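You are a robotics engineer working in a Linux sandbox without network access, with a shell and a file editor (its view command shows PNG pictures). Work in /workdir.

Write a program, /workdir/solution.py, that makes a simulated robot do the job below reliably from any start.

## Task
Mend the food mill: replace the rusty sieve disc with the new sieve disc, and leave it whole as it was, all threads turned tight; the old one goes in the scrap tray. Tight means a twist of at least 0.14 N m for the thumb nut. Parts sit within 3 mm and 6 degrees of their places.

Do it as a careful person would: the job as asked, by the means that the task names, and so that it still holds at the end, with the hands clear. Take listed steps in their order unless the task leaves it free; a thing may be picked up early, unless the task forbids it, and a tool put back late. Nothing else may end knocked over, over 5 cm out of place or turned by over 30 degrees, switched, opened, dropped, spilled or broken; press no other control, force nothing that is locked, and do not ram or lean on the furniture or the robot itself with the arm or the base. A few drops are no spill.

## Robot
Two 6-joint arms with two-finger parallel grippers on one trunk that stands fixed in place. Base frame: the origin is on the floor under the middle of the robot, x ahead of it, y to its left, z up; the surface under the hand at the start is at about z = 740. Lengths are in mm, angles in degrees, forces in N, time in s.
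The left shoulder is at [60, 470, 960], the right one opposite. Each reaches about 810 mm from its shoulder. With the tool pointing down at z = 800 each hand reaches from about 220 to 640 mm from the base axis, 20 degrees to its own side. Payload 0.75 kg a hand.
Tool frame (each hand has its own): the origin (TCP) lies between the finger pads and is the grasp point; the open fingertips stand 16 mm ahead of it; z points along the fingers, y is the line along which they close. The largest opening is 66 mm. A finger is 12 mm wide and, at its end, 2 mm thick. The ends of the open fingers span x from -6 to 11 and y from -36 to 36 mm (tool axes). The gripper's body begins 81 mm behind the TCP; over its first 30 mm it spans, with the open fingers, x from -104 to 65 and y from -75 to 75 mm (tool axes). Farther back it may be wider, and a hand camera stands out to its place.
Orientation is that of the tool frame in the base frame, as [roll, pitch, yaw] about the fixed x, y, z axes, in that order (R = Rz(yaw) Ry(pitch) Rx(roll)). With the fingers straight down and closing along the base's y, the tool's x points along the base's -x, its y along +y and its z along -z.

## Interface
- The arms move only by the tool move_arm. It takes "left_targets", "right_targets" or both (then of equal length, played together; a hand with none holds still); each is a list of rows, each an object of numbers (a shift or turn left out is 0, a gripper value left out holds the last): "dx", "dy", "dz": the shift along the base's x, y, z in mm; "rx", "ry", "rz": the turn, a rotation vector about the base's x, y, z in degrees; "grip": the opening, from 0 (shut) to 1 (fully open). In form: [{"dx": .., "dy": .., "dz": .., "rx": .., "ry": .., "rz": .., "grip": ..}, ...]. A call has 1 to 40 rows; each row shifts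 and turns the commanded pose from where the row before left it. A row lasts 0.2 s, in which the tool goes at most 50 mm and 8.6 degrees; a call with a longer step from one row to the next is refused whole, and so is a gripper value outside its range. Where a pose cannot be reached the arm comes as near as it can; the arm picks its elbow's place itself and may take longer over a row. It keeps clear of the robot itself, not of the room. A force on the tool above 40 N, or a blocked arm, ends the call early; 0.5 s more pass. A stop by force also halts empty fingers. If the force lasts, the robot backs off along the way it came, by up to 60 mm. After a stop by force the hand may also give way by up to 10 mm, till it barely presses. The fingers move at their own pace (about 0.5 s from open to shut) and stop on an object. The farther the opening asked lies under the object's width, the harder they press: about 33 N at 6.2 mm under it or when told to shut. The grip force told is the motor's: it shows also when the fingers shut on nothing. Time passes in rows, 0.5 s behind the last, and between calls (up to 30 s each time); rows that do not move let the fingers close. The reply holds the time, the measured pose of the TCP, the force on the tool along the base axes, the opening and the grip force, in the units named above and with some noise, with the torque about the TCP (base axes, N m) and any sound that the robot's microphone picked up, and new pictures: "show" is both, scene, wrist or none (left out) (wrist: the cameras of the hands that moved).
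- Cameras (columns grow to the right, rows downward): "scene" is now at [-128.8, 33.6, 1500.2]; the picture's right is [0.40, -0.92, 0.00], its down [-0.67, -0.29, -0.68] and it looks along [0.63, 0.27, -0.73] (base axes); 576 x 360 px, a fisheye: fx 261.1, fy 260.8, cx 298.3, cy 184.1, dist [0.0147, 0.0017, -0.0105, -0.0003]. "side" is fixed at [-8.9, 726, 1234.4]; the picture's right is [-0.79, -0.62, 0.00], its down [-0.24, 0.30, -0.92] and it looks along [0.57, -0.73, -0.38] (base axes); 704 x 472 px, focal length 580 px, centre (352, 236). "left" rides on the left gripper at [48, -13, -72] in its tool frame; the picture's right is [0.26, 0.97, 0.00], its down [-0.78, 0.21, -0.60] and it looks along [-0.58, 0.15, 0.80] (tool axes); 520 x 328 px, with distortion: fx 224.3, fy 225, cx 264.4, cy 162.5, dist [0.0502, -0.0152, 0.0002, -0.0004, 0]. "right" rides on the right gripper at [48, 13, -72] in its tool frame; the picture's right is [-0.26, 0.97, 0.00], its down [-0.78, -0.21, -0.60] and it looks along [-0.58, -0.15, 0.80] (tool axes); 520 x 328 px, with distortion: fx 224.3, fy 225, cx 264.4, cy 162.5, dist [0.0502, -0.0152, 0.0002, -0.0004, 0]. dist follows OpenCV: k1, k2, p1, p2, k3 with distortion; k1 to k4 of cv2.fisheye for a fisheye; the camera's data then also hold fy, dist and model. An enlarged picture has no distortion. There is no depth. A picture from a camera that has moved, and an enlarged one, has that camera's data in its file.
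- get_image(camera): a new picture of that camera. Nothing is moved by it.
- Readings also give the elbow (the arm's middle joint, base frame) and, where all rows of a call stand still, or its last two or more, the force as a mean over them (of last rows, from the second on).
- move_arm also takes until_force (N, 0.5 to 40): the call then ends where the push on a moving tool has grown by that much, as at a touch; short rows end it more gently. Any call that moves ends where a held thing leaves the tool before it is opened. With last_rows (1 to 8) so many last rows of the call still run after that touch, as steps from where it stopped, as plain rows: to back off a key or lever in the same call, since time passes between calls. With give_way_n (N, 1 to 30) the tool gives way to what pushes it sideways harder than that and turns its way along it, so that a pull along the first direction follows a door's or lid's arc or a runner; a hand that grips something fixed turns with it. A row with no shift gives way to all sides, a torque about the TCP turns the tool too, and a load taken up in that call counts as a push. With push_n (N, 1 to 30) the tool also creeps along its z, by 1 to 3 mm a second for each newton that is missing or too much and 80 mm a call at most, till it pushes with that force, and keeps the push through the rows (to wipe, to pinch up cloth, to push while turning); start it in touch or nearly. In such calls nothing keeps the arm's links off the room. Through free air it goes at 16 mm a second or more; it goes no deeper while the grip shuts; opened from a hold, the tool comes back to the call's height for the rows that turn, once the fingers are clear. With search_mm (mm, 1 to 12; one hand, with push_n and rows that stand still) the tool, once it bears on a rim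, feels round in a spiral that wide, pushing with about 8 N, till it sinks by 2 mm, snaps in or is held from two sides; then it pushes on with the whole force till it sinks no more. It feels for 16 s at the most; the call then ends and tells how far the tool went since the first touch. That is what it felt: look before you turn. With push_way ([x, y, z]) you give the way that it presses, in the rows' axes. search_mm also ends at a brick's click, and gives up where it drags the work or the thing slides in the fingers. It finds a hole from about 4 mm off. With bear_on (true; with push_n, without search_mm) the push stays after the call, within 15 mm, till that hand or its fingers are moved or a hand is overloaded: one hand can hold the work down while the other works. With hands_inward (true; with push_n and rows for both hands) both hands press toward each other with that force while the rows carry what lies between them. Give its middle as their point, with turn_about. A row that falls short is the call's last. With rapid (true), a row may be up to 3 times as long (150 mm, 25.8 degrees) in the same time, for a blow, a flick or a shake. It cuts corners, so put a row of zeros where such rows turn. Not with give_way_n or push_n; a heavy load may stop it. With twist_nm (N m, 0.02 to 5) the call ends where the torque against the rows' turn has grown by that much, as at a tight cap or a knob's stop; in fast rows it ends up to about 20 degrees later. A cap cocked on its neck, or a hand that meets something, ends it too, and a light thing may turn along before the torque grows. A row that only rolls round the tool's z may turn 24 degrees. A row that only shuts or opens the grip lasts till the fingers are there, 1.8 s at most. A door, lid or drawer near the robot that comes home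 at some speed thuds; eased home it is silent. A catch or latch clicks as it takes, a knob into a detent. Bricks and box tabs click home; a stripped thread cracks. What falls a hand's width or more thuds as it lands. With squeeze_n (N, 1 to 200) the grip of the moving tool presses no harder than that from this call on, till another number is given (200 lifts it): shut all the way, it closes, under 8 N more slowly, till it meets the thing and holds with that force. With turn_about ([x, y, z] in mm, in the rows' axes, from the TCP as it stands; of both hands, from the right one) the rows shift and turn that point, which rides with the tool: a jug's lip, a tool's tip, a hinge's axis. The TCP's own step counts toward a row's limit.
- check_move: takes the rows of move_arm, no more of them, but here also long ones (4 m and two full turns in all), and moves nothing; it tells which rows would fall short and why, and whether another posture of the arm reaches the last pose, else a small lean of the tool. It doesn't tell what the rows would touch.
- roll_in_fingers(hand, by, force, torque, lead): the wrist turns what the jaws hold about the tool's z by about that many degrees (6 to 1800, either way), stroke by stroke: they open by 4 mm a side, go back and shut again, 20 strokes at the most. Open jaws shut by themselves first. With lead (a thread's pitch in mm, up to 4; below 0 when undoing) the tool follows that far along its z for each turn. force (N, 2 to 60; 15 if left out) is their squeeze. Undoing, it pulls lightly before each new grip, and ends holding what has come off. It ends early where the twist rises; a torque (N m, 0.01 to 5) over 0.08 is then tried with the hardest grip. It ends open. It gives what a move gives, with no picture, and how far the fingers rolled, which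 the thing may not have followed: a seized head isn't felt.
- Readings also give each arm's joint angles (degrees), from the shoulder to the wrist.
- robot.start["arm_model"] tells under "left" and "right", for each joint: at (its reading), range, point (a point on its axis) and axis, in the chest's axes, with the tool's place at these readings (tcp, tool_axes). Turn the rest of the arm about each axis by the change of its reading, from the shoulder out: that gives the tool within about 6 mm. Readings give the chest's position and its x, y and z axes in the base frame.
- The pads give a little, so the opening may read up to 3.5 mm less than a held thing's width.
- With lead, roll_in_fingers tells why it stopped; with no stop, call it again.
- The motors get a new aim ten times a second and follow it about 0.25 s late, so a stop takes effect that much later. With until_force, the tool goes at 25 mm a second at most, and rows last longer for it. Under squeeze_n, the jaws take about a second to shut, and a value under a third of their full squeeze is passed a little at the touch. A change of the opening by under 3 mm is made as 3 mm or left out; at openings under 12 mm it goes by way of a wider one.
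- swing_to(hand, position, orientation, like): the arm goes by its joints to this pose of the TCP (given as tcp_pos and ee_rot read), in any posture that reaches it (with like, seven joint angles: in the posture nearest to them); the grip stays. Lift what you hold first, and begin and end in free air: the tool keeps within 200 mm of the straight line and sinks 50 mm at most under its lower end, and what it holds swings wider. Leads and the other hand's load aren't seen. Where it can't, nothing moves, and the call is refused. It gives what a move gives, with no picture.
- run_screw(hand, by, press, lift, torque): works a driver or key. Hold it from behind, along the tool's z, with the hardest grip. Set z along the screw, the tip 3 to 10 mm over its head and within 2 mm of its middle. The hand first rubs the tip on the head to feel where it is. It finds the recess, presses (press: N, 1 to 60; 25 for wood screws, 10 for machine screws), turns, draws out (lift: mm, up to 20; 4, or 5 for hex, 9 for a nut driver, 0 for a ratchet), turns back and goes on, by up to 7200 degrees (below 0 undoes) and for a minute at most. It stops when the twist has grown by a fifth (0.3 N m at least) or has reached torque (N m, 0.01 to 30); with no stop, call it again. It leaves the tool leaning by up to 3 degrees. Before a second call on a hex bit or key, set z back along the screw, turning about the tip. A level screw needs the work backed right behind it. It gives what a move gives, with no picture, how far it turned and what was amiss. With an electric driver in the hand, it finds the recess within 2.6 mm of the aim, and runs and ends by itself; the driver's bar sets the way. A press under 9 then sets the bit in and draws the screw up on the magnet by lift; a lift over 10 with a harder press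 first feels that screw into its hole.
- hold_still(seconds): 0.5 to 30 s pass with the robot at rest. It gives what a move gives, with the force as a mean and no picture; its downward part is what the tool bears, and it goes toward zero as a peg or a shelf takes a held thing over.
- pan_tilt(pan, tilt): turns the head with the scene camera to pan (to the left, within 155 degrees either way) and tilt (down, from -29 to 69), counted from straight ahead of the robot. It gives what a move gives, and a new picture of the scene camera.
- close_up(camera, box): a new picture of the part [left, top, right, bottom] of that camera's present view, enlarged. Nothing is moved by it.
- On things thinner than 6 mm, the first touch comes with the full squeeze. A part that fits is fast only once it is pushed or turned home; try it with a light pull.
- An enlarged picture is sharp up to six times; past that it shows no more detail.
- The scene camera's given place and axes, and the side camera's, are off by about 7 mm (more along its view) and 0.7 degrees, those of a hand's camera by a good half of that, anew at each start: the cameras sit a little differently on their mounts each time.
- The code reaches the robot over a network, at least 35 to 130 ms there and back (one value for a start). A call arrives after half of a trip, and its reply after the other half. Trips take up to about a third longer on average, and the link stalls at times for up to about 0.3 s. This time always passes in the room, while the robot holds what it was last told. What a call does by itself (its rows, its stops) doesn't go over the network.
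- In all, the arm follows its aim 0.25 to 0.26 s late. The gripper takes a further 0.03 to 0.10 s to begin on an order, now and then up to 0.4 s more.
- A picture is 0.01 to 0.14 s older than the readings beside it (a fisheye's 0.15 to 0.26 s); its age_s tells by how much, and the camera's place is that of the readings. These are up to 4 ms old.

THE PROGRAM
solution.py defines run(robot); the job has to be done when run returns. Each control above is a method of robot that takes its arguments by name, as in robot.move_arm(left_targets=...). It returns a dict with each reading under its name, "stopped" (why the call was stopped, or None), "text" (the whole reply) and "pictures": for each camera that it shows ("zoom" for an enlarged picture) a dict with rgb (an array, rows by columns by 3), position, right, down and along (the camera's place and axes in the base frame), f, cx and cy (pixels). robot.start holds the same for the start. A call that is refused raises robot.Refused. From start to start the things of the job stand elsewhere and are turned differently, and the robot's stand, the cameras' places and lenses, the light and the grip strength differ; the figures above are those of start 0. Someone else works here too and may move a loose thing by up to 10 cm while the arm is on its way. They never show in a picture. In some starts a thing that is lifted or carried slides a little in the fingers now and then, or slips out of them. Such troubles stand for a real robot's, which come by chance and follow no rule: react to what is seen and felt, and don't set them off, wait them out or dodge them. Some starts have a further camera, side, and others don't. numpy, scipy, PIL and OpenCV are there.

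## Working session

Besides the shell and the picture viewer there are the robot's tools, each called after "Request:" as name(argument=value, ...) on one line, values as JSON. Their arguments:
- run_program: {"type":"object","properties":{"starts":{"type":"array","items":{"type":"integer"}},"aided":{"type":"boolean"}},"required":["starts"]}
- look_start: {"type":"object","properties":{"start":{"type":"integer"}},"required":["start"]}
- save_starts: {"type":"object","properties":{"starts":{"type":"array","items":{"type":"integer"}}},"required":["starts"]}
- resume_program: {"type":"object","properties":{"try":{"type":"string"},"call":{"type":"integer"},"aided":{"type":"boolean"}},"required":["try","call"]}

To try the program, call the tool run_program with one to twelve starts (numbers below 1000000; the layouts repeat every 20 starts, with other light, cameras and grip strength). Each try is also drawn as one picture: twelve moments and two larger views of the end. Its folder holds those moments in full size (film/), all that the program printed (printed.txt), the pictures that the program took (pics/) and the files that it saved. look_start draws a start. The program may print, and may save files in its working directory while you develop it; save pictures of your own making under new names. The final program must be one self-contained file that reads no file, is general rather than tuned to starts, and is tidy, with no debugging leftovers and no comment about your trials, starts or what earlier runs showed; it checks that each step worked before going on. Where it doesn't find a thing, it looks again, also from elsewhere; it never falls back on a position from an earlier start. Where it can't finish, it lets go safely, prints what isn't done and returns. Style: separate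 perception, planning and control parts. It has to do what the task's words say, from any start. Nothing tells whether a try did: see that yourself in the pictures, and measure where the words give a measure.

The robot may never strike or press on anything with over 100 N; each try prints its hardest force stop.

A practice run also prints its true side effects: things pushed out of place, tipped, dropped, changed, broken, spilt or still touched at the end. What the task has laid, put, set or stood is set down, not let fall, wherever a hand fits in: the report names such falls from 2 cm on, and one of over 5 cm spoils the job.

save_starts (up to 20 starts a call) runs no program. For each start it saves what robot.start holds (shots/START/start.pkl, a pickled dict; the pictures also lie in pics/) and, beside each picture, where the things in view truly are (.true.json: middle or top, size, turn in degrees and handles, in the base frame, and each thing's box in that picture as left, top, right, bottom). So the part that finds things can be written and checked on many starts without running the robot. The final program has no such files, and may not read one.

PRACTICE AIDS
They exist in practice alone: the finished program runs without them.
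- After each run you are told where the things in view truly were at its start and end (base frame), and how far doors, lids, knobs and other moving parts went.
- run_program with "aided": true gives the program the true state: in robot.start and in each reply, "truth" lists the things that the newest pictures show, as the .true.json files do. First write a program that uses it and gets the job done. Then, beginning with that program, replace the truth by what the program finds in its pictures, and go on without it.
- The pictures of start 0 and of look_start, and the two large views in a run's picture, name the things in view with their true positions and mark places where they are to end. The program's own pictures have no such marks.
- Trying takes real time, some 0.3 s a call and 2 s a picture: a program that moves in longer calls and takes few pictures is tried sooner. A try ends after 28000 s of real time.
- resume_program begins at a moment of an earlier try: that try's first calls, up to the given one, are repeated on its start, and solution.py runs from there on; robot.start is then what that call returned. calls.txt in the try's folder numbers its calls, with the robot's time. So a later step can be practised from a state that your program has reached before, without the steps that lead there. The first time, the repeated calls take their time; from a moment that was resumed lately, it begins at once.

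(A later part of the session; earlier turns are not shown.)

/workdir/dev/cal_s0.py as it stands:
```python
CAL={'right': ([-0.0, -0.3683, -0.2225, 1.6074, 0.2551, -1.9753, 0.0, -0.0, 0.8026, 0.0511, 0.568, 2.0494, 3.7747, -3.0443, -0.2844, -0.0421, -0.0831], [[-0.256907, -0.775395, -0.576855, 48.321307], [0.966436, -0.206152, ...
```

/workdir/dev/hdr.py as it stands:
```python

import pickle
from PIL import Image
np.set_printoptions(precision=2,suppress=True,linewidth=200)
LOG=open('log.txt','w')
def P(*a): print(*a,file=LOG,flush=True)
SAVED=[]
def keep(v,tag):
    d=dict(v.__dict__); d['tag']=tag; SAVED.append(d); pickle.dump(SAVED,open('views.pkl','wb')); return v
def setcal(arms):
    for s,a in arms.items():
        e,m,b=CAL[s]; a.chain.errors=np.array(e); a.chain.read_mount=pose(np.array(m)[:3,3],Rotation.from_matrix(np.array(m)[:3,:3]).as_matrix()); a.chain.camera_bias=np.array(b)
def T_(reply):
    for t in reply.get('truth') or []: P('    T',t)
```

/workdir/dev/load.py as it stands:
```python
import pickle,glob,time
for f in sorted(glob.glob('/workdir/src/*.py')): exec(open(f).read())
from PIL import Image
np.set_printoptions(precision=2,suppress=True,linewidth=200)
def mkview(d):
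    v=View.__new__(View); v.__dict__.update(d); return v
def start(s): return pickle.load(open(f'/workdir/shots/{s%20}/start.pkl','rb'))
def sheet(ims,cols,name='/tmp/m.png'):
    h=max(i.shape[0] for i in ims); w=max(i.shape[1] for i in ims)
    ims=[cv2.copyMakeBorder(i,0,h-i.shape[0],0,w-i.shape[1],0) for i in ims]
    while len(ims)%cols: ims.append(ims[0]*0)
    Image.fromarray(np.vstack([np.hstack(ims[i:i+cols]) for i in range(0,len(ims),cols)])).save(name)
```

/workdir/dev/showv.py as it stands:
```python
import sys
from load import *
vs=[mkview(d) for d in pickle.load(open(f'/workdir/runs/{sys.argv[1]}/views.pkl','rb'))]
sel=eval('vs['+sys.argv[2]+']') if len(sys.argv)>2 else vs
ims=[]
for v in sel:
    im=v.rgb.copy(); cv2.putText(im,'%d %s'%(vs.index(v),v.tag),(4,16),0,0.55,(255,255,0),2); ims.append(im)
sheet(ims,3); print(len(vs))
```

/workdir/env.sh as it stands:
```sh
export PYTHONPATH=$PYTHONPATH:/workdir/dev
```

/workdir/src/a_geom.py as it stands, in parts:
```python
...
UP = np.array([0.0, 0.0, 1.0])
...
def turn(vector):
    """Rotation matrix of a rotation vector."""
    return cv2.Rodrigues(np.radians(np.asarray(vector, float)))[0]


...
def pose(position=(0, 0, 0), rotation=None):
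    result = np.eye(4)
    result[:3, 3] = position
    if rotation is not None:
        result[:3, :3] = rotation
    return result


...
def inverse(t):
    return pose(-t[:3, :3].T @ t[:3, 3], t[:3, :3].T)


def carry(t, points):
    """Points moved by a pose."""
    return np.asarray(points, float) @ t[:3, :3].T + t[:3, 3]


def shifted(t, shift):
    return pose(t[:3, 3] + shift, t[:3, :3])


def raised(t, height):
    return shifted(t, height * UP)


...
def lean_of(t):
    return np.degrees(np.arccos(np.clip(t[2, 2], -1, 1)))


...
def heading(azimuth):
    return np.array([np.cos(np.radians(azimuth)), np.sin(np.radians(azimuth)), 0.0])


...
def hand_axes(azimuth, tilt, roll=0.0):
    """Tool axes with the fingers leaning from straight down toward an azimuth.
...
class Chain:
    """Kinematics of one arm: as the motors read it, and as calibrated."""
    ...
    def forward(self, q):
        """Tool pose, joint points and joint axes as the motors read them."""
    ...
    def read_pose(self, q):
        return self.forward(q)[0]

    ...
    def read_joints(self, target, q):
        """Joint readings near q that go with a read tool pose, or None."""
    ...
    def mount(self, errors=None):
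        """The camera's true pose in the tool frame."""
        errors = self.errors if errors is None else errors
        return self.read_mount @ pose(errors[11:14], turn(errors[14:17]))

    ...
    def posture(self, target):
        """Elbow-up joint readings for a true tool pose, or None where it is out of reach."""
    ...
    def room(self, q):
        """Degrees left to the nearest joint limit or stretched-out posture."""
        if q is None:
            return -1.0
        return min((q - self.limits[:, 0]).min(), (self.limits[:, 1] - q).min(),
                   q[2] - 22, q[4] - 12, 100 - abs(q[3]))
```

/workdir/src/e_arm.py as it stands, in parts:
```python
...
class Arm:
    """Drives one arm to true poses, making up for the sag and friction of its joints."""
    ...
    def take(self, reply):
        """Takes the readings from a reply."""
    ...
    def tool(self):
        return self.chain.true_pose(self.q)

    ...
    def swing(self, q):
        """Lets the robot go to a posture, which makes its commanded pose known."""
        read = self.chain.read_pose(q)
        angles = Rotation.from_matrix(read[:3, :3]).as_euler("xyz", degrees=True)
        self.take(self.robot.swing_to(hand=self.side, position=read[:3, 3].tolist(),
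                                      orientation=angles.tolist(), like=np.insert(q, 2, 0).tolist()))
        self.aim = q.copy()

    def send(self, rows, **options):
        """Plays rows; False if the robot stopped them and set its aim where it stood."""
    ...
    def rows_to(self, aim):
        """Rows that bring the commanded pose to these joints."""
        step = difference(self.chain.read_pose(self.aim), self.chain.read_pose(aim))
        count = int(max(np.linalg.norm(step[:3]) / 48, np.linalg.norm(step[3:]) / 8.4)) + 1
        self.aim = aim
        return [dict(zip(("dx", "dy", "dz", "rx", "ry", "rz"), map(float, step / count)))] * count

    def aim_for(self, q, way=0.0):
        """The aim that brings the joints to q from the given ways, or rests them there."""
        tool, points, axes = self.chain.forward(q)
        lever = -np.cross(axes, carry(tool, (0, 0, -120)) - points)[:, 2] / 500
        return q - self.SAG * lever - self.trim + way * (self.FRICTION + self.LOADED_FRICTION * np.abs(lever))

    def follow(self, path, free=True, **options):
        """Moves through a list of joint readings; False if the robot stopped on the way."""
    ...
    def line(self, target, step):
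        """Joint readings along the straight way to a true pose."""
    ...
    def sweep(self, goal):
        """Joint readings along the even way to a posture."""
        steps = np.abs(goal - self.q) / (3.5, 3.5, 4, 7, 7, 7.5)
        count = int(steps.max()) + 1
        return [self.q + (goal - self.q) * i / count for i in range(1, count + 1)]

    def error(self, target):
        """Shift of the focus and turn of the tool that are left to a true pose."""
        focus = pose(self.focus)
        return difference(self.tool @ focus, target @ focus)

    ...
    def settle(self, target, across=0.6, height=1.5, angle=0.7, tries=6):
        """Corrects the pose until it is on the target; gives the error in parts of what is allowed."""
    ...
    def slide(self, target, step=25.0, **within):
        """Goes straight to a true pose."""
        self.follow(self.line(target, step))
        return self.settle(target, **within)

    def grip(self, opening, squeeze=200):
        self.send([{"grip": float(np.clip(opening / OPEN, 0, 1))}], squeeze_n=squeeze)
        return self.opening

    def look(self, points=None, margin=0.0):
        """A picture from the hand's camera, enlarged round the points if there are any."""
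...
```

```bash
cd /workdir && . env.sh && cat > dev/stiff.py <<'EOF'
from load import *
rows=[]
for s in (0,1,2):
  rec=pickle.load(open(f'runs/010_start{s}/o.pkl','rb'))
  for side in ('left','right'):
    ch=Chain(start(s),side)
    for x in rec:
        if x[0]!=side: continue
        t,p,a=ch.forward(x[4]); w=carry(t,(0,0,-200))
        tau=np.r_[np.cross(a,w-p)[:3]@x[5]/1000,a[3:]@x[6]]
        lev=-np.cross(a,carry(t,(0,0,-120))-p)[:,2]/500
        rows.append((x[4]-x[3],tau,lev,np.sign(x[4]-x[2])*(abs(x[4]-x[2])>.5),s*2+(side=='left')))
lag,tau,lev,sg,grp=[np.array([r[i] for r in rows]) for i in range(5)]
for j in range(6):
  for g in range(6):
    m=(sg[:,j]!=0)&(grp==g)
    A=np.c_[sg[m,j],np.ones(m.sum())]
    c=np.linalg.lstsq(A,tau[m,j],rcond=None)[0]
    print(j,g,'fric, const',c.round(3),'res %.3f'%np.std(tau[m,j]-A@c),'corr with lag %.2f'%np.corrcoef(tau[m,j]-A@c,lag[m,j]-A@np.linalg.lstsq(A,lag[m,j],rcond=None)[0])[0,1])
EOF
python dev/stiff.py
```

```text
0 0 fric, const [-0.09 -0.01] res 0.206 corr with lag -0.06
0 1 fric, const [-0.12  0.06] res 0.252 corr with lag 0.22
0 2 fric, const [-0.06  0.  ] res 0.195 corr with lag 0.22
0 3 fric, const [-0.04 -0.01] res 0.218 corr with lag 0.11
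0 4 fric, const [-0.14 -0.01] res 0.203 corr with lag 0.11
0 5 fric, const [-0.07 -0.01] res 0.168 corr with lag -0.22
1 0 fric, const [-0.8   0.18] res 0.292 corr with lag 0.31
1 1 fric, const [-0.69  0.17] res 0.268 corr with lag 0.34
1 2 fric, const [-0.84  0.21] res 0.257 corr with lag 0.23
1 3 fric, const [-0.85  0.22] res 0.212 corr with lag 0.03
1 4 fric, const [-0.77  0.26] res 0.235 corr with lag 0.14
1 5 fric, const [-0.87  0.24] res 0.243 corr with lag 0.59
2 0 fric, const [-0.5   0.06] res 0.220 corr with lag -0.07
2 1 fric, const [-0.48  0.07] res 0.238 corr with lag 0.33
2 2 fric, const [-0.54  0.05] res 0.202 corr with lag 0.17
2 3 fric, const [-0.68  0.13] res 0.219 corr with lag -0.01
2 4 fric, const [-0.63  0.09] res 0.187 corr with lag 0.09
2 5 fric, const [-0.56  0.1 ] res 0.191 corr with lag 0.29
3 0 fric, const [-0.02 -0.01] res 0.023 corr with lag -0.01
3 1 fric, const [-0.02  0.  ] res 0.025 corr with lag 0.02
3 2 fric, const [-0.02 -0.01] res 0.020 corr with lag 0.15
3 3 fric, const [-0.01  0.  ] res 0.026 corr with lag 0.04
3 4 fric, const [-0.02 -0.  ] res 0.027 corr with lag -0.10
3 5 fric, const [-0.03  0.  ] res 0.024 corr with lag -0.37
4 0 fric, const [-0.12  0.01] res 0.042 corr with lag 0.01
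4 1 fric, const [-0.06 -0.01] res 0.074 corr with lag 0.24
4 2 fric, const [-0.13  0.01] res 0.038 corr with lag 0.37
4 3 fric, const [-0.11  0.  ] res 0.037 corr with lag 0.11
4 4 fric, const [-0.1  -0.01] res 0.052 corr with lag 0.40
4 5 fric, const [-0.12  0.02] res 0.035 corr with lag 0.32
5 0 fric, const [-0. -0.] res 0.021 corr with lag 0.07
5 1 fric, const [-0. -0.] res 0.016 corr with lag 0.45
5 2 fric, const [-0.01 -0.  ] res 0.027 corr with lag -0.01
5 3 fric, const [-0.01  0.01] res 0.018 corr with lag 0.18
5 4 fric, const [-0.01 -0.01] res 0.020 corr with lag -0.07
5 5 fric, const [-0.01  0.  ] res 0.018 corr with lag 0.03
```

```bash
cd /workdir && cat >> dev/hdr.py <<'EOF'
def truth(robot,names=('nut','crank','bowl'),cam='side'):
    out={}
    for t in robot.get_image(camera=cam).get('truth') or []:
        out[t['name']]=t
        if any(n in t['name'] for n in names): P('    T',t['name'],t.get('centre'),t.get('yaw'),t.get('tilt'))
    return out
def roll(R,by,**opt):
    n=int(abs(by)/8)+1; rows=[]; a=R.aim.copy()
    for i in range(1,n+1): rows+=R.rows_to(a+np.array([0,0,0,0,0,by*i/n]))
    return R.send(rows,**opt)
def nudge(R,shift):
    q=R.chain.read_joints(shifted(R.chain.read_pose(R.aim),shift),R.aim); return R.send(R.rows_to(q)+[{}]*2)
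EOF
cat > dev/exp8.py <<'EOF'
def run(robot):
    arms={s:Arm(robot,s) for s in('right','left')}; setcal(arms)
    L,R=arms['left'],arms['right']
    for a,sg in ((L,1),(R,-1)): a.swing(a.chain.posture(pose((300,sg*430,1050),hand_axes(0,0))))
    c=np.array([464.2,-78.7,0])
    T=pose(c+905*UP,hand_axes(40,0,140))
    R.follow(R.sweep(R.chain.posture(raised(T,45)))); P(R.q)
    R.grip(42)
    R.slide(raised(T,20),8); P(R.slide(T,8),R.error(T))
    for k in range(11):
        R.grip(0,30 if k==0 else 12); P(k,'grip',R.opening,R.error(T),R.force,R.torque)
        if k==0:
            for i in range(14):
                nudge(R,-2*UP); P('   press',i,R.tool[:3,3],R.force,R.torque,R.q-R.aim)
                if R.force[2]>10: break
            for i in range(8):
                roll(R,-5); P('    ',R.tool[:3,3],R.q[5]-R.aim[5],R.force,R.torque,R.opening, R.reply.get('sound'))
            R.follow([R.q],free=False); truth(robot)
            roll(R,-240)
        else:
            for i in range(2):
                roll(R,-140); P('    ',R.tool[:3,3],R.q[5]-R.aim[5],R.force,R.torque,R.opening, R.reply.get('sound'))
        keep(R.look([c+895*UP],45),'stroke %d'%k)
        R.grip(42); t=truth(robot)['thumb nut']['centre']; roll(R,280)
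        T=pose((t[0]-2.8,t[1]+4.3,t[2]+11),T[:3,:3]); P('  back',R.error(T)); R.settle(T)
    R.grip(0,12)
    R.follow(R.line(raised(R.tool,20),3)); R.take(robot.hold_still(seconds=2)); P(R.force); truth(robot)
    keep(R.look(),'held');keep(R.look([R.tool[:3,3]],35),'held')
EOF
cat src/a_geom.py src/b_view.py src/e_arm.py dev/hdr.py dev/cal_s0.py dev/exp8.py > solution.py
```

```text
(no output)
```

Request:
run_program(starts=[0], aided=true)

```text
start 0: the program ran to its end; ended at 315 s after 150 calls; force stops 0; side effects: fm nut is still touched; picture: runs/014_start0/film.png
truly, at the start (base frame, mm): food mill bowl middle [439.0, -46.0, 821.0], turned -48.0 degrees; sieve disc middle [534.0, -342.0, 753.0], turned 177.0 degrees; mill paddle middle [475.0, -92.0, 821.0], turned -48.0 degrees; mill bridge middle [467.0, -83.0, 843.0], turned -48.0 degrees; mill crank middle [468.0, -112.0, 883.0], turned -88.0 degrees; thumb nut middle [467.0, -83.0, 894.0], turned -48.0 degrees; rusty sieve disc middle [467.0, -83.0, 786.0], turned -48.0 degrees; scrap tray top [525.0, 295.0, 744.0], turned -90.0 degrees
truly, at the end (base frame, mm): food mill bowl middle [441.0, -57.0, 821.0], turned -54.0 degrees; sieve disc middle [534.0, -342.0, 753.0], turned 177.0 degrees; mill paddle middle [472.0, -106.0, 821.0], turned -54.0 degrees; mill bridge middle [465.0, -98.0, 843.0], turned -54.0 degrees; mill crank middle [464.0, -125.0, 883.0], turned -92.0 degrees; thumb nut middle [465.0, -97.0, 918.0], turned 133.0 degrees; rusty sieve disc middle [465.0, -97.0, 786.0], turned -54.0 degrees; scrap tray top [525.0, 295.0, 744.0], turned -90.0 degrees; leaflet middle [734.0, 58.0, 873.0], turned -93.0 degrees; scrap tray middle [525.0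, 295.0, 752.0], turned -90.0 degrees
```

```bash
cd /workdir && . env.sh; cat runs/014_start0/log.txt; python dev/showv.py 014_start0 4:
```

```text
[ 44.38  48.01  36.01  -2.1   95.82 146.3 ]
0.5952242071274819 [ 0.33  0.06  0.89  0.   -0.03  0.21]
0 grip 28.6 [0.15 0.28 0.91 0.07 0.02 0.21] [-0.8 -0.2  0. ] [ 0.05 -0.03  0.01]
   press 0 [464.08 -79.06 903.99] [4.1 3.6 2.8] [-0.02  0.22 -0.03] [ 0.01  1.6   0.2  -0.08  0.22  0.2 ]
   press 1 [464.06 -79.07 904.  ] [3.1 2.1 6. ] [-0.05  0.31  0.05] [ 0.01  1.55 -0.1  -0.06  0.55  0.19]
   press 2 [464.08 -79.16 903.99] [4.4 4.9 8.4] [-0.1   0.3   0.08] [ 0.01  1.14  0.29 -0.07  0.25  0.18]
   press 3 [464.16 -79.08 903.87] [3.4 2.1 8.8] [-0.07  0.42  0.08] [ 0.01  1.09  0.02 -0.07  0.51  0.17]
   press 4 [464.2  -79.04 903.9 ] [ 1.  -0.1 10.1] [-0.14  0.36  0.08] [ 0.    1.03 -0.24 -0.05  0.79  0.06]
     [464.08 -78.46 903.93] 1.0624688522103156 [-5.7 -4.6  0.9] [ 0.   -0.04 -0.18] 28.2 None
     [464.48 -78.43 904.01] 1.266074885509056 [3.1 3.1 9.9] [-0.09  0.22 -0.27] 27.9 None
     [464.38 -78.32 904.01] 1.4351782129187143 [-0.3  0.3  6.8] [ 0.07  0.11 -0.24] 27.9 None
     [464.38 -78.33 904.01] 1.0672590429833946 [2.1 2.3 8.4] [ 0.    0.3  -0.17] 27.9 None
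     [464.29 -78.33 904.  ] 0.87021001951112 [-1.4 -0.8  6.8] [ 0.05  0.22 -0.16] 27.9 None
     [464.21 -78.39 904.  ] 0.7370181819809858 [1.4 0.3 7.4] [ 0.03  0.2  -0.12] 27.9 None
     [464.21 -78.39 904.  ] 0.7395606779891466 [-0.6  0.2  6.3] [ 0.06  0.2  -0.03] 27.9 None
     [464.11 -78.39 904.09] 0.5403233615029706 [-0.8 -0.2  7.3] [ 0.1   0.19 -0.01] 27.9 None
    T food mill bowl [439.0, -47.0, 821.0] -49.0 0
    T mill crank [467.0, -113.0, 883.0] -88.0 3
    T thumb nut [467.0, -84.0, 894.0] -15.0 0
    T food mill bowl [439.0, -46.0, 821.0] -48.0 0
    T mill crank [468.0, -112.0, 883.0] -88.0 3
    T thumb nut [467.0, -84.0, 895.0] -136.0 0
  back [ 0.01 -1.82 -0.12 -0.78  0.58  0.63]
1 grip 29.3 [ 0.62  0.6  -1.09 -0.27  0.24  0.11] [-0.4 -0.8  0.3] [-0.07  0.08 -0.03]
     [464.5  -79.64 907.17] 0.428177942338583 [4.6 4.9 5.6] [-0.09  0.13 -0.05] 29.3 None
     [463.1  -80.15 907.38] 0.597557478604557 [-1.  -0.5  0.6] [ 0.03 -0.08 -0.04] 29.0 None
    T food mill bowl [439.0, -47.0, 821.0] -49.0 0
    T mill crank [468.0, -114.0, 883.0] -89.0 3
    T thumb nut [467.0, -85.0, 895.0] 142.0 0
  back [ 0.65 -1.1   0.23 -0.43  0.58 -0.22]
2 grip 29.5 [ 0.69  0.83  0.21 -0.19  0.32  0.04] [2.  1.1 6.7] [-0.08  0.12  0.01]
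     [463.03 -81.47 906.38] 0.3136667144454588 [-6.9 -5.5 -1.6] [ 0.07 -0.14 -0.02] 29.5 None
     [462.8  -81.38 906.79] 0.6036952393124295 [1.1 1.3 3.9] [-0.07  0.13  0.  ] 29.5 None
    T food mill bowl [440.0, -49.0, 821.0] -50.0 0
    T mill crank [466.0, -116.0, 883.0] -90.0 3
    T thumb nut [466.0, -87.0, 896.0] 61.0 0
  back [-0.81 -1.74 -0.48 -0.37  0.62 -0.12]
3 grip 28.6 [ 0.99  2.01  3.04  0.34 -0.09  0.44] [2.2 2.4 0.1] [-0.14  0.13  0.01]
     [463.13 -84.13 906.28] 0.7309371477144788 [-6.2 -6.1 -8.7] [ 0.02 -0.2  -0.02] 28.6 None
     [460.6  -83.53 906.39] 0.7164811917313045 [-3.7 -1.8  4. ] [-0.01 -0.01 -0.05] 28.6 None
    T food mill bowl [441.0, -55.0, 821.0] -53.0 0
    T mill crank [464.0, -123.0, 883.0] -92.0 3
    T thumb nut [466.0, -94.0, 897.0] -17.0 0
  back [ 0.09 -6.73 -0.28 -0.23  0.35 -0.28]
4 grip 29.0 [ 0.22 -0.22  0.55  0.54 -0.59  0.02] [-0.2 -0.1 -0.5] [ 0.11 -0.03  0.06]
     [462.82 -89.75 908.15] 0.8380914641100334 [-0.1  0.5  1. ] [-0.09  0.08 -0.03] 29.0 None
     [462.83 -89.75 908.45] 0.44310983184644215 [-0.2  0.8  2.6] [-0.08  0.03 -0.06] 28.6 None
    T food mill bowl [441.0, -55.0, 821.0] -53.0 0
    T mill crank [464.0, -123.0, 883.0] -93.0 3
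    T thumb nut [465.0, -95.0, 898.0] -102.0 0
  back [-1.75 -0.95 -0.85  0.45 -0.45 -0.19]
5 grip 29.5 [ 0.44  0.62  0.04  0.85 -1.05  0.32] [-2.6 -2.7 -0.2] [ 0.    0.02 -0.02]
     [462.55 -91.19 909.13] 1.0012351120894945 [-0.7 -1.2  0.6] [-0.02 -0.06 -0.04] 29.5 None
     [461.31 -91.16 909.14] 0.9093981765476542 [0.  0.7 4.4] [-0.02  0.09 -0.06] 29.3 None
    T food mill bowl [441.0, -56.0, 821.0] -55.0 0
    T mill crank [463.0, -125.0, 883.0] -93.0 4
    T thumb nut [465.0, -97.0, 899.0] 175.0 0
  back [-0.54 -2.24 -1.84  0.65 -0.58 -0.03]
6 grip 29.3 [ 0.04 -0.57 -2.04  0.83 -0.89  0.18] [-2.2 -1.4 -0.7] [ 0.13 -0.09  0.01]
     [462.49 -91.7  912.34] 0.8800684395308789 [-1.6 -0.8 -0.3] [-0.08 -0.1  -0.06] 29.3 None
     [461.97 -91.92 912.55] 0.6816931059358353 [-0.2  0.7  1.9] [-0.1  -0.01 -0.08] 29.3 None
    T food mill bowl [441.0, -56.0, 821.0] -55.0 0
    T mill crank [463.0, -125.0, 883.0] -93.0 4
    T thumb nut [465.0, -97.0, 899.0] 95.0 0
  back [-0.37 -0.48 -3.64  0.68 -0.7  -0.21]
7 grip 28.6 [-0.1  -0.7  -1.71  0.7  -0.62  0.32] [-0.1 -0.4  0.7] [ 0.16 -0.06  0.02]
     [462.45 -91.73 912.04] 0.6501069669328912 [0.5 1.5 3.4] [-0.09 -0.02 -0.02] 28.6 None
     [462.4  -91.84 912.33] 0.5723291485599589 [2.1 3.  2.3] [-0.07  0.07 -0.01] 28.6 None
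    T food mill bowl [441.0, -57.0, 821.0] -54.0 0
    T mill crank [463.0, -125.0, 883.0] -93.0 4
    T thumb nut [465.0, -97.0, 900.0] 13.0 0
  back [-0.38 -0.23 -2.3   0.48 -0.4  -0.21]
8 grip 29.3 [-0.38 -0.57 -1.73  0.24 -0.51 -0.02] [-4.1 -2.8 -0.1] [ 0.08 -0.07 -0.01]
     [462.39 -92.22 912.54] 0.4976084309867961 [ 0.4  0.5 -0.8] [ 0.03 -0.08  0.02] 29.3 None
     [462.11 -91.75 912.64] 0.5160515911724985 [1.8 2.6 4.6] [-0.05  0.08 -0.02] 29.3 None
    T food mill bowl [441.0, -57.0, 821.0] -54.0 0
    T mill crank [464.0, -125.0, 883.0] -93.0 4
    T thumb nut [465.0, -97.0, 900.0] -68.0 0
  back [-0.04 -0.46 -3.92  0.17 -0.24  0.1 ]
9 grip 29.3 [ 0.02 -0.52 -1.45  0.13 -0.2   0.2 ] [-1.6 -1.4  0. ] [ 0.1  -0.03  0.01]
     [462.4  -91.54 912.05] 0.5957731735928888 [4.3 5.1 5.3] [-0.05  0.03 -0.03] 29.3 None
     [461.41 -92.11 912.33] 0.5597160683605296 [-0.3  0.2  0.8] [-0.03  0.03 -0.04] 29.3 None
    T food mill bowl [441.0, -57.0, 821.0] -54.0 0
    T mill crank [464.0, -125.0, 883.0] -93.0 4
    T thumb nut [465.0, -97.0, 900.0] -148.0 0
  back [ 0.27 -0.4  -3.03 -0.03  0.01 -0.14]
10 grip 28.6 [ 0.19 -0.4  -0.74 -0.09  0.1   0.36] [ 0.  -0.6  0.7] [ 0.05 -0.04  0.03]
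     [462.28 -91.75 911.81] 0.5794917659574939 [1.3 2.9 3.6] [-0.05  0.05 -0.02] 28.6 None
     [461.9  -92.03 912.42] 0.2947552073213444 [2.7 3.  1.4] [-0.11  0.07  0.02] 28.6 None
    T food mill bowl [441.0, -57.0, 821.0] -54.0 0
    T mill crank [464.0, -125.0, 883.0] -92.0 4
    T thumb nut [465.0, -97.0, 900.0] 134.0 0
  back [-0.1  -0.53 -2.53 -0.45  0.3  -0.26]
[ 2.6  2.6 -0.5]
    T food mill bowl [441.0, -57.0, 821.0] -54.0 0
    T mill crank [464.0, -125.0, 883.0] -92.0 4
    T thumb nut [465.0, -97.0, 918.0] 133.0 0
13
```

View /tmp/m.png

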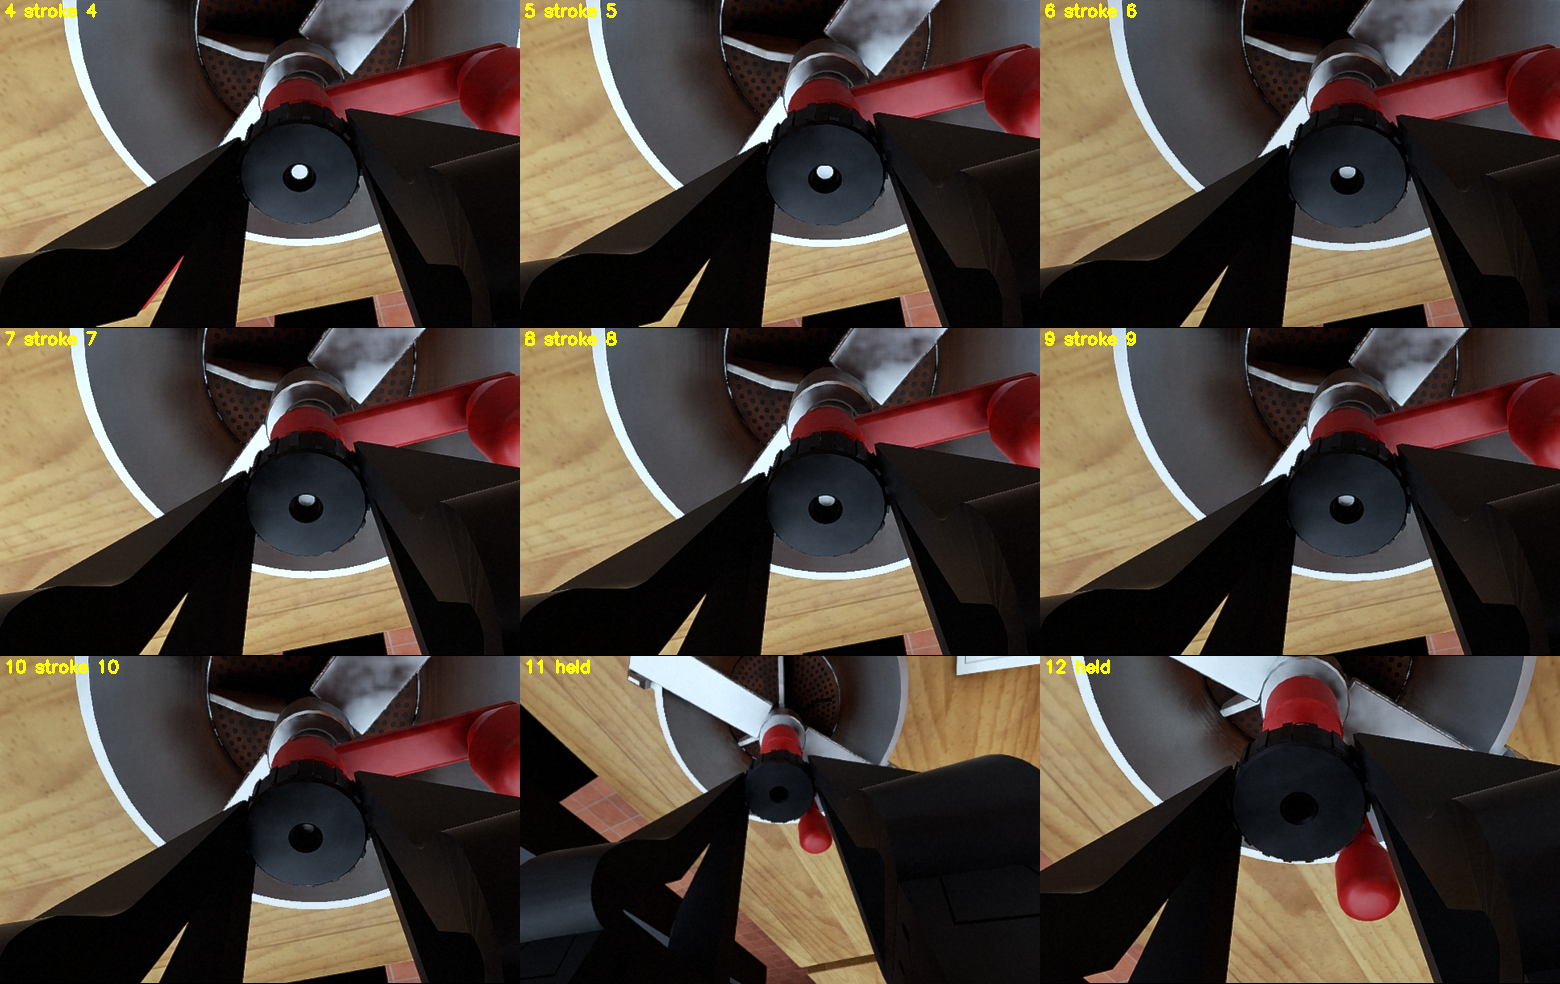

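```bash
cd /workdir && tail -5 runs/014_start0/calls.txt | cut -c1-200; cat >> dev/hdr.py <<'EOF'
def resumed(robot,s=0):
    base=pickle.load(open('/workdir/shots/%d/start.pkl'%s,'rb'))
    P([k for k in robot.start])
    r=robot.hold_still(seconds=.5)
    st=dict(base); st.update({k:v for k,v in r.items() if k not in('pictures','chest position','chest axes')}); robot.start=st
    arms={s:Arm(robot,s) for s in('right','left')}; setcal(arms)
    for a in arms.values(): a.aim=a.aim_for(a.q)
    return arms
def looking(arm, point, azimuth, elevation, distance):
    out=[]
    d=heading(azimuth)*np.cos(np.radians(elevation))-UP*np.sin(np.radians(elevation))
    for r in range(-180,180,10):
        Rm=hand_axes(azimuth,90-elevation,r)@turn((-14,0,0))
        T=pose(np.array(point)-d*distance,Rm)@inverse(arm.chain.mount()); q=arm.chain.posture(T)
        if arm.chain.room(q)>5: out.append((lean_of(T@np.diag([1,-1,-1,1.])),T,q))
    return sorted(out,key=lambda o:o[0])
def survey(R,c,margin,tag,specs,zmin):
    for az,el,dist in specs:
        o=[x for x in looking(R,c,az,el,dist) if x[1][2,3]>zmin]
        if not o: P('no',az,el); continue
        R.follow(R.sweep(o[0][2])); keep(R.look([np.array(c)],margin),tag)
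def lower(R,T,above=6):
    """guarded set-down"""
    R.slide(raised(T,above),10,across=1.5,height=2,angle=1.5)
    for i in range(12):
        nudge(R,-2*UP) if i>0 else R.send(R.rows_to(R.aim_for(R.q,np.sign(R.line(raised(R.tool,-5),9)[-1]-R.q)*[0,1,1,0,1,0])))
        P('    low',R.tool[2,3]-T[2,3],R.force)
        if R.force[2]>4.5: break
    R.follow([R.q],free=False)
EOF
cat > dev/exp9.py <<'EOF'
def run(robot):
    arms=resumed(robot); L,R=arms['left'],arms['right']
    R.follow(R.line(raised(R.tool,15),10))
    R.swing(R.chain.posture(pose((330,-250,960),hand_axes(40,0))))
    T=pose((300,-230,759.5),hand_axes(40,0))
    R.follow(R.line(raised(T,30),30)); lower(R,T); keep(R.look([R.tool[:3,3]],35),'nut down')
    R.grip(44); keep(R.look([R.tool[:3,3]],35),'nut open'); R.follow(R.line(raised(T,200),30))
    t=truth(robot); c=np.array(t['mill bridge']['centre'])+[-2.8,4.5,0]; c[2]=0
    R.grip(66)
    survey(R,c+885*UP,40,'no nut',[(40,35,200),(40,60,180),(0,45,200),(90,45,200)],935)
    T=pose(c+891*UP,hand_axes(40,24))
    R.follow(R.sweep(R.chain.posture(raised(T,60)))); R.grip(38); R.slide(raised(T,20),10); R.slide(T,8)
    keep(R.look([c+880*UP],50),'at crank'); R.grip(0,20); P('crank',R.opening,R.error(T)); keep(R.look([c+880*UP],50),'grip crank')
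    for h in (10,20,30,45,60):
        R.follow(R.line(raised(T,h),5),free=False); P(h,R.error(raised(T,h)),R.force); 
        if h in (20,45): keep(R.look([c+(875+h)*UP],50),'lift crank'); truth(robot)
    T=pose((400,-260,740+26),hand_axes(40,24))
    R.follow(R.line(raised(T,200),30)); R.follow(R.line(raised(T,30),30)); lower(R,T); keep(R.look([R.tool[:3,3]],50),'crank down')
    R.grip(40); keep(R.look([R.tool[:3,3]],50),'crank open'); R.follow(R.line(raised(T,200),30)); R.grip(66); truth(robot)
    survey(R,c+870*UP,35,'no crank',[(40,35,200),(40,60,180),(0,45,200),(90,45,200)],935)
EOF
cat src/a_geom.py src/b_view.py src/e_arm.py dev/hdr.py dev/cal_s0.py dev/exp9.py > solution.py
```

```text
146 312.2 s move_arm
147 314.8 s hold_still
148 314.9 s get_image
149 314.9 s get_image
150 315.0 s close_up
```

Request:
resume_program(try="014_start0", call=150, aided=true)

```text
start 0: the program ran to its end; ended at 419 s after 71 calls; force stops 0; side effects: none; picture: runs/015_start0/film.png
truly, at the start (base frame, mm): food mill bowl middle [439.0, -46.0, 821.0], turned -48.0 degrees; sieve disc middle [534.0, -342.0, 753.0], turned 177.0 degrees; mill paddle middle [475.0, -92.0, 821.0], turned -48.0 degrees; mill bridge middle [467.0, -83.0, 843.0], turned -48.0 degrees; mill crank middle [468.0, -112.0, 883.0], turned -88.0 degrees; thumb nut middle [467.0, -83.0, 894.0], turned -48.0 degrees; rusty sieve disc middle [467.0, -83.0, 786.0], turned -48.0 degrees; scrap tray top [525.0, 295.0, 744.0], turned -90.0 degrees
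truly, at the end (base frame, mm): food mill bowl middle [441.0, -57.0, 821.0], turned -54.0 degrees; sieve disc middle [534.0, -342.0, 753.0], turned 177.0 degrees; mill paddle middle [472.0, -106.0, 821.0], turned -54.0 degrees; mill bridge middle [465.0, -98.0, 843.0], turned -54.0 degrees; mill crank middle [406.0, -288.0, 759.0], turned -92.0 degrees; thumb nut middle [300.0, -235.0, 748.0], turned -86.0 degrees; rusty sieve disc middle [465.0, -97.0, 786.0], turned -54.0 degrees; scrap tray top [525.0, 295.0, 744.0], turned -90.0 degrees; leaflet middle [734.0, 58.0, 873.0], turned -93.0 degrees; scrap tray middle [525.0, 295.0, 752.0], turned -90.0 degrees
```

```bash
cd /workdir && . env.sh; cat runs/015_start0/log.txt; python dev/showv.py 015_start0
```

```text
['stopped', 'text', 'clock', 'left_tcp_pos', 'left_ee_rot', 'left_force', 'left_wrist_torque', 'left_width', 'left_grip_force', 'left_joint angles', 'left_elbow', 'right_tcp_pos', 'right_ee_rot', 'right_force', 'right_wrist_torque', 'right_width', 'right_grip_force', 'right_joint angles', 'right_elbow', 'chest position', 'chest axes', 'head pan, tilt', '1.92 times; it has an f, cx and cy of its own', 'truth', 'pictures', 'arm_model']
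    low 6.785604718174568 [-0.5  0.5  1.9]
    low 5.112092007838214 [-0.1  0.6  1.8]
    low 2.601907322364127 [0.7 0.4 1.6]
    low -0.03202559234682667 [-0.5 -1.1  2.4]
    low -0.1391917101349236 [-2.4 -2.1  6.4]
    T food mill bowl [441.0, -57.0, 821.0] -54.0 0
    T mill crank [464.0, -125.0, 883.0] -92.0 4
    T thumb nut [300.0, -235.0, 748.0] -86.0 0
crank 23.1 [ 0.69 -0.87 -0.37  0.05  0.11 -0.07]
10 [ 0.2  -0.72 -0.59 -0.15  0.12 -0.23] [2.4 3.1 1. ]
20 [-0.29  0.5  -0.29 -0.04  0.13  0.14] [ 2.4  2.9 -0.1]
    T food mill bowl [441.0, -57.0, 821.0] -54.0 0
    T mill crank [464.0, -127.0, 905.0] -92.0 1
    T thumb nut [300.0, -235.0, 748.0] -86.0 0
30 [-0.47 -0.67 -0.78  0.01  0.06 -0.08] [ 0.6  1.6 -0.4]
45 [ 0.02 -0.36  0.19  0.01 -0.02  0.  ] [ 0.8  0.6 -0.1]
    T food mill bowl [441.0, -57.0, 821.0] -54.0 0
    T mill crank [464.0, -126.0, 929.0] -92.0 1
    T thumb nut [300.0, -235.0, 748.0] -86.0 0
60 [-1.32 -1.15 -1.03 -0.21  0.08  0.03] [1.7 1.8 0.9]
    low 6.852224813636326 [-3.3 -0.9  1.7]
    low 5.391563850086186 [-2.3 -0.5  2. ]
    low 2.4603987608686566 [-1.7 -1.   1.5]
    low 0.9611223321871876 [-1.5 -1.7  2.6]
    low -0.1084500457576496 [-2.5 -1.   3.3]
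    low -0.8943874051004741 [-2.6 -1.7  2.9]
    low -0.9225187231606924 [-3.  -1.3  4.4]
    low -1.1645776761704383 [-3.6 -3.  10.1]
    T food mill bowl [441.0, -57.0, 821.0] -54.0 0
    T mill crank [406.0, -288.0, 759.0] -92.0 0
    T thumb nut [300.0, -235.0, 748.0] -86.0 0
16
```

View /tmp/m.png

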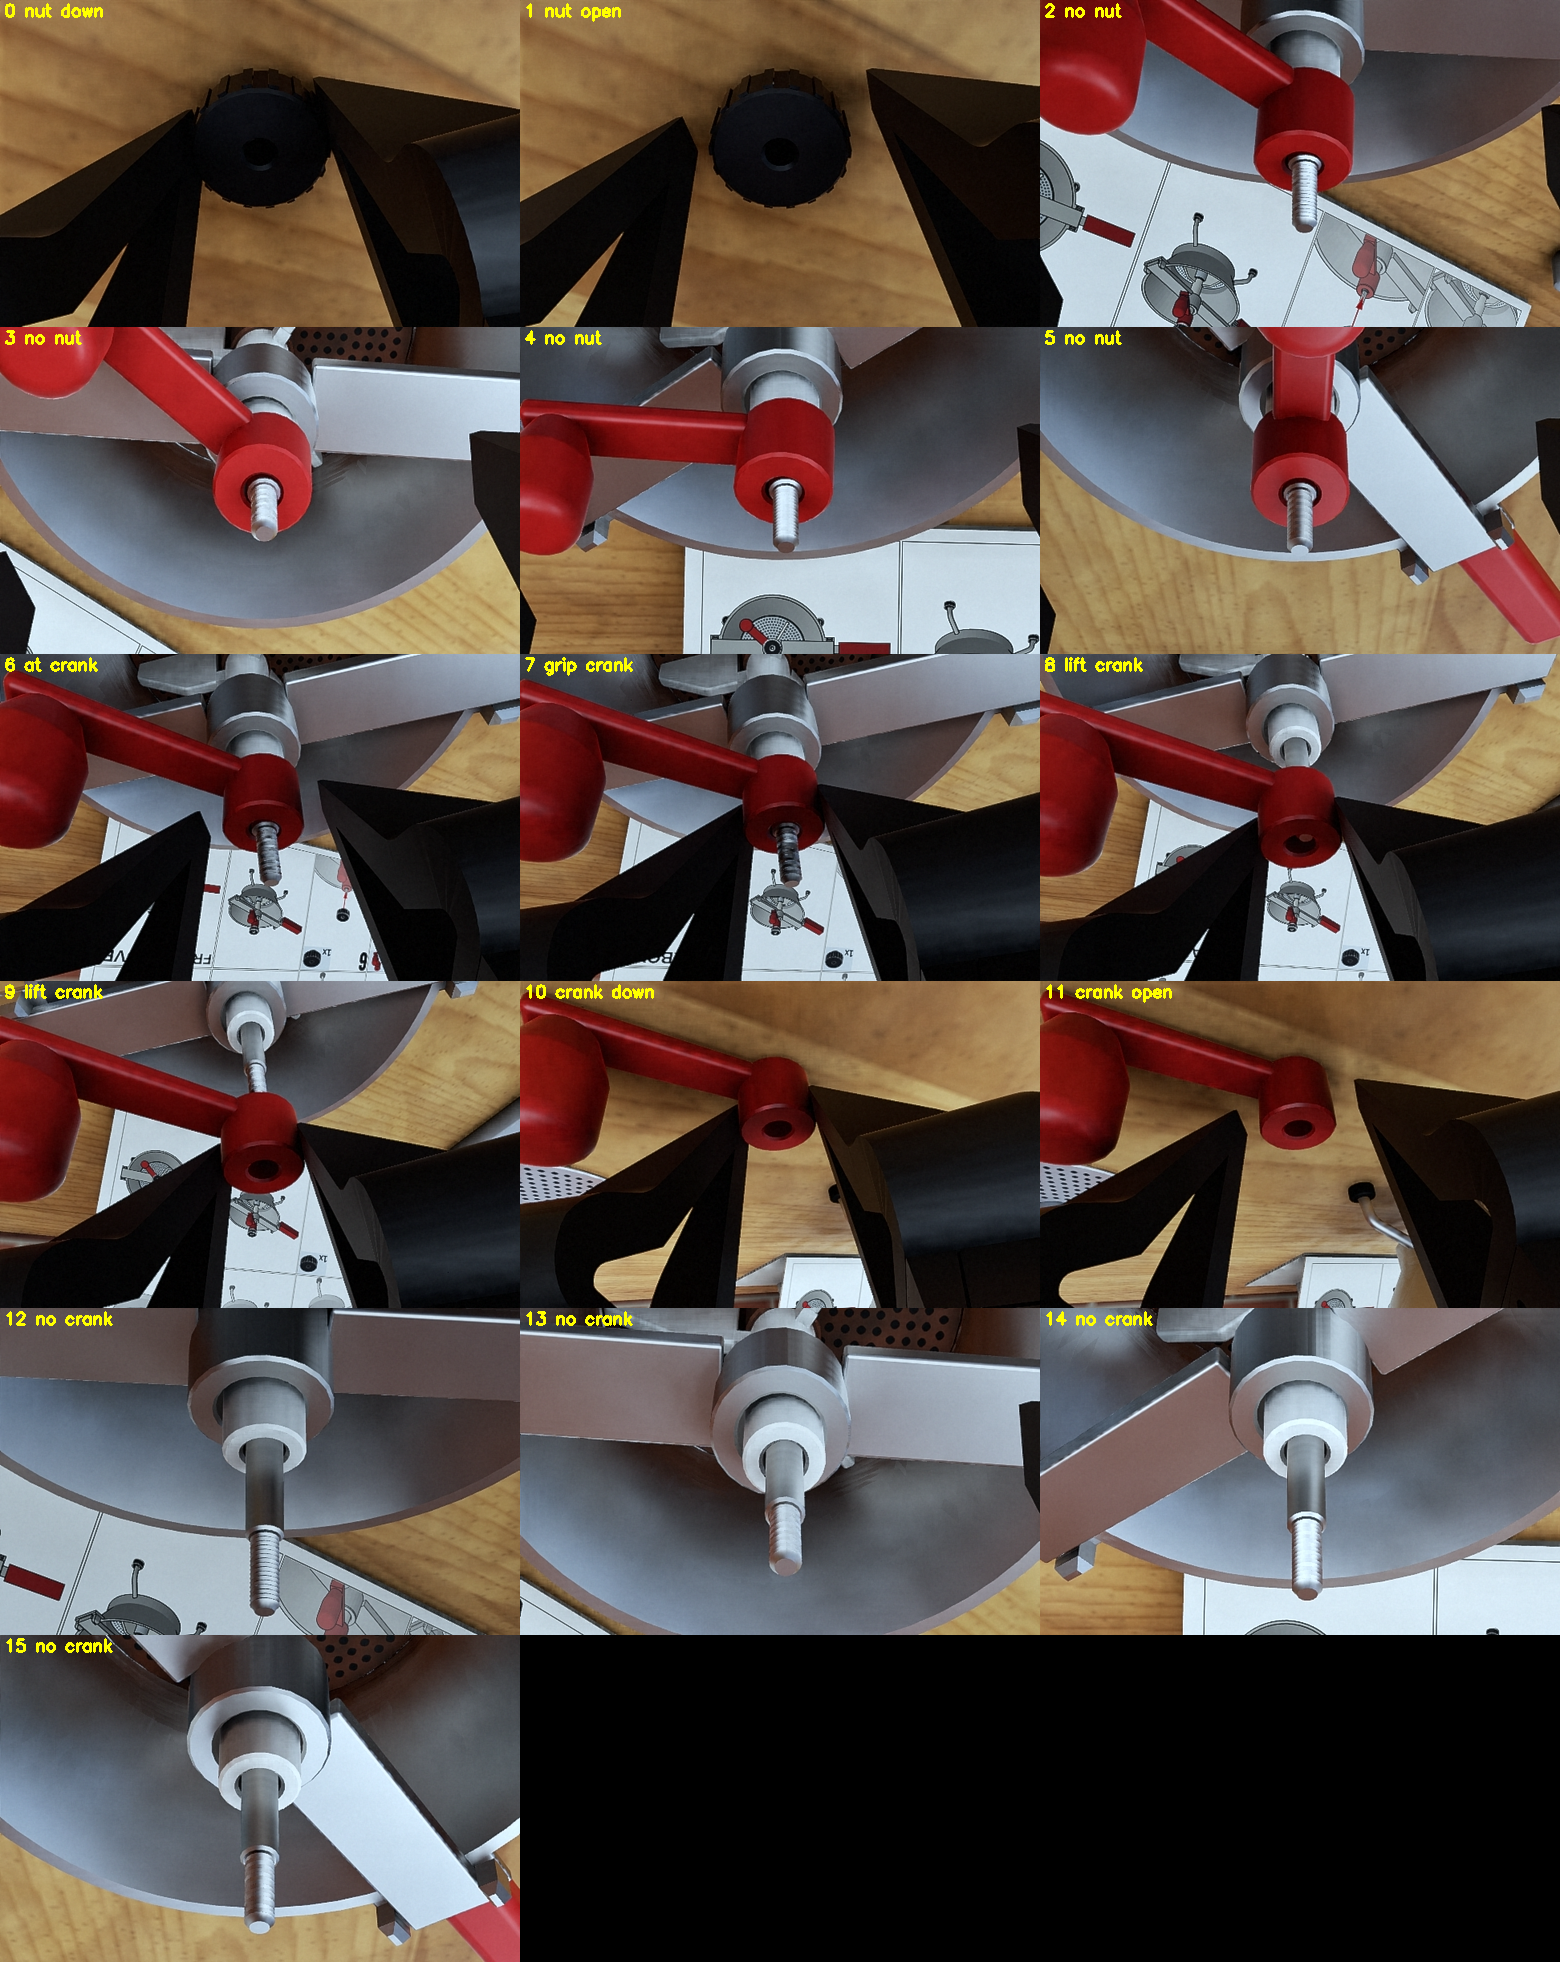

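```bash
cd /workdir && tail -1 runs/015_start0/calls.txt | cut -c1-200; cat > dev/exp10.py <<'EOF'
def run(robot):
    arms=resumed(robot); L,R=arms['left'],arms['right']
    c=np.array([462.2,-92.4,0])
    R.swing(R.chain.posture(pose((400,-200,1000),hand_axes(40,24))))
    ALL=('bowl','bridge','paddle','disc')
    def take(name,zg,opening,foot,az,spot,wide,tilt=24):
        T=pose(c+zg*UP,hand_axes(az,tilt)); top=903+12-foot
        R.follow(R.sweep(R.chain.posture(raised(T,max(top,945-zg))))); R.grip(opening); R.slide(raised(T,25),10); R.slide(T,8)
        keep(R.look([c+(zg-15)*UP],wide),'at '+name); R.grip(0,20); P(name,R.opening,R.error(T)); keep(R.look([c+(zg-15)*UP],wide),'grip '+name)
        n=int(top/20)+1
        for h in np.arange(1,n+1)*top/n:
            R.follow(R.line(raised(T,h),5),free=False); P(h,R.error(raised(T,h)),R.force)
        keep(R.look([c+(zg+top-15)*UP],wide),'lift '+name); keep(R.look(),'lift '+name); truth(robot,ALL)
        T2=pose((*spot,740+zg-foot),hand_axes(az,tilt))
        R.follow(R.line(raised(T2,T[2,3]+top-T2[2,3]),30)); R.follow(R.line(raised(T2,30),30)); lower(R,T2); keep(R.look([R.tool[:3,3]-15*UP],wide),name+' down')
        R.grip(opening+4); keep(R.look([R.tool[:3,3]-15*UP],wide),name+' open'); R.follow(R.line(raised(T2,980-T2[2,3]),30)); R.grip(66); truth(robot,ALL)
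    take('bridge',858,46,832,40,(330,-400),100)
    survey(R,c+830*UP,70,'no bridge',[(40,45,240),(40,70,220),(0,55,240),(90,55,240)],935)
    take('paddle',866,32,777,40,(530,-220),70)
    survey(R,c+810*UP,70,'no paddle',[(40,50,260),(40,75,240),(0,60,260),(90,60,260)],935)
    survey(R,[330,-400,750],110,'bridge',[(0,40,260),(40,75,240),(60,35,260)],850)
    survey(R,[530,-220,780],60,'paddle',[(20,35,220),(40,75,200),(70,30,220),(0,20,220)],860)
    survey(R,[531,-338,750],60,'disc',[(20,30,220),(20,75,200),(70,40,220)],850)
    survey(R,[402,-285,755],50,'crank',[(20,35,200),(20,75,180),(90,40,200)],850)
    survey(R,[298,-231,748],25,'nut',[(20,35,200),(20,75,180)],850)
    R.follow(R.sweep(R.chain.posture(pose((400,-200,1000),hand_axes(40,24)))))
EOF
cat src/a_geom.py src/b_view.py src/e_arm.py dev/hdr.py dev/cal_s0.py dev/exp10.py > solution.py
```

```text
221 418.8 s close_up
```

Request:
resume_program(try="015_start0", call=221, aided=true)

```text
start 0: the program ran to its end; ended at 588 s after 100 calls; force stops 0; side effects: none; picture: runs/016_start0/film.png
truly, at the start (base frame, mm): food mill bowl middle [439.0, -46.0, 821.0], turned -48.0 degrees; sieve disc middle [534.0, -342.0, 753.0], turned 177.0 degrees; mill paddle middle [475.0, -92.0, 821.0], turned -48.0 degrees; mill bridge middle [467.0, -83.0, 843.0], turned -48.0 degrees; mill crank middle [468.0, -112.0, 883.0], turned -88.0 degrees; thumb nut middle [467.0, -83.0, 894.0], turned -48.0 degrees; rusty sieve disc middle [467.0, -83.0, 786.0], turned -48.0 degrees; scrap tray top [525.0, 295.0, 744.0], turned -90.0 degrees
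truly, at the end (base frame, mm): food mill bowl middle [441.0, -57.0, 821.0], turned -55.0 degrees; sieve disc middle [534.0, -342.0, 753.0], turned 177.0 degrees; mill paddle middle [540.0, -235.0, 784.0], turned -54.0 degrees; mill bridge middle [331.0, -403.0, 751.0], turned -55.0 degrees; mill crank middle [406.0, -288.0, 759.0], turned -92.0 degrees; thumb nut middle [300.0, -235.0, 748.0], turned -86.0 degrees; rusty sieve disc middle [465.0, -97.0, 786.0], turned -55.0 degrees; scrap tray top [525.0, 295.0, 744.0], turned -90.0 degrees; scrap tray middle [525.0, 295.0, 752.0], turned -90.0 degrees
```

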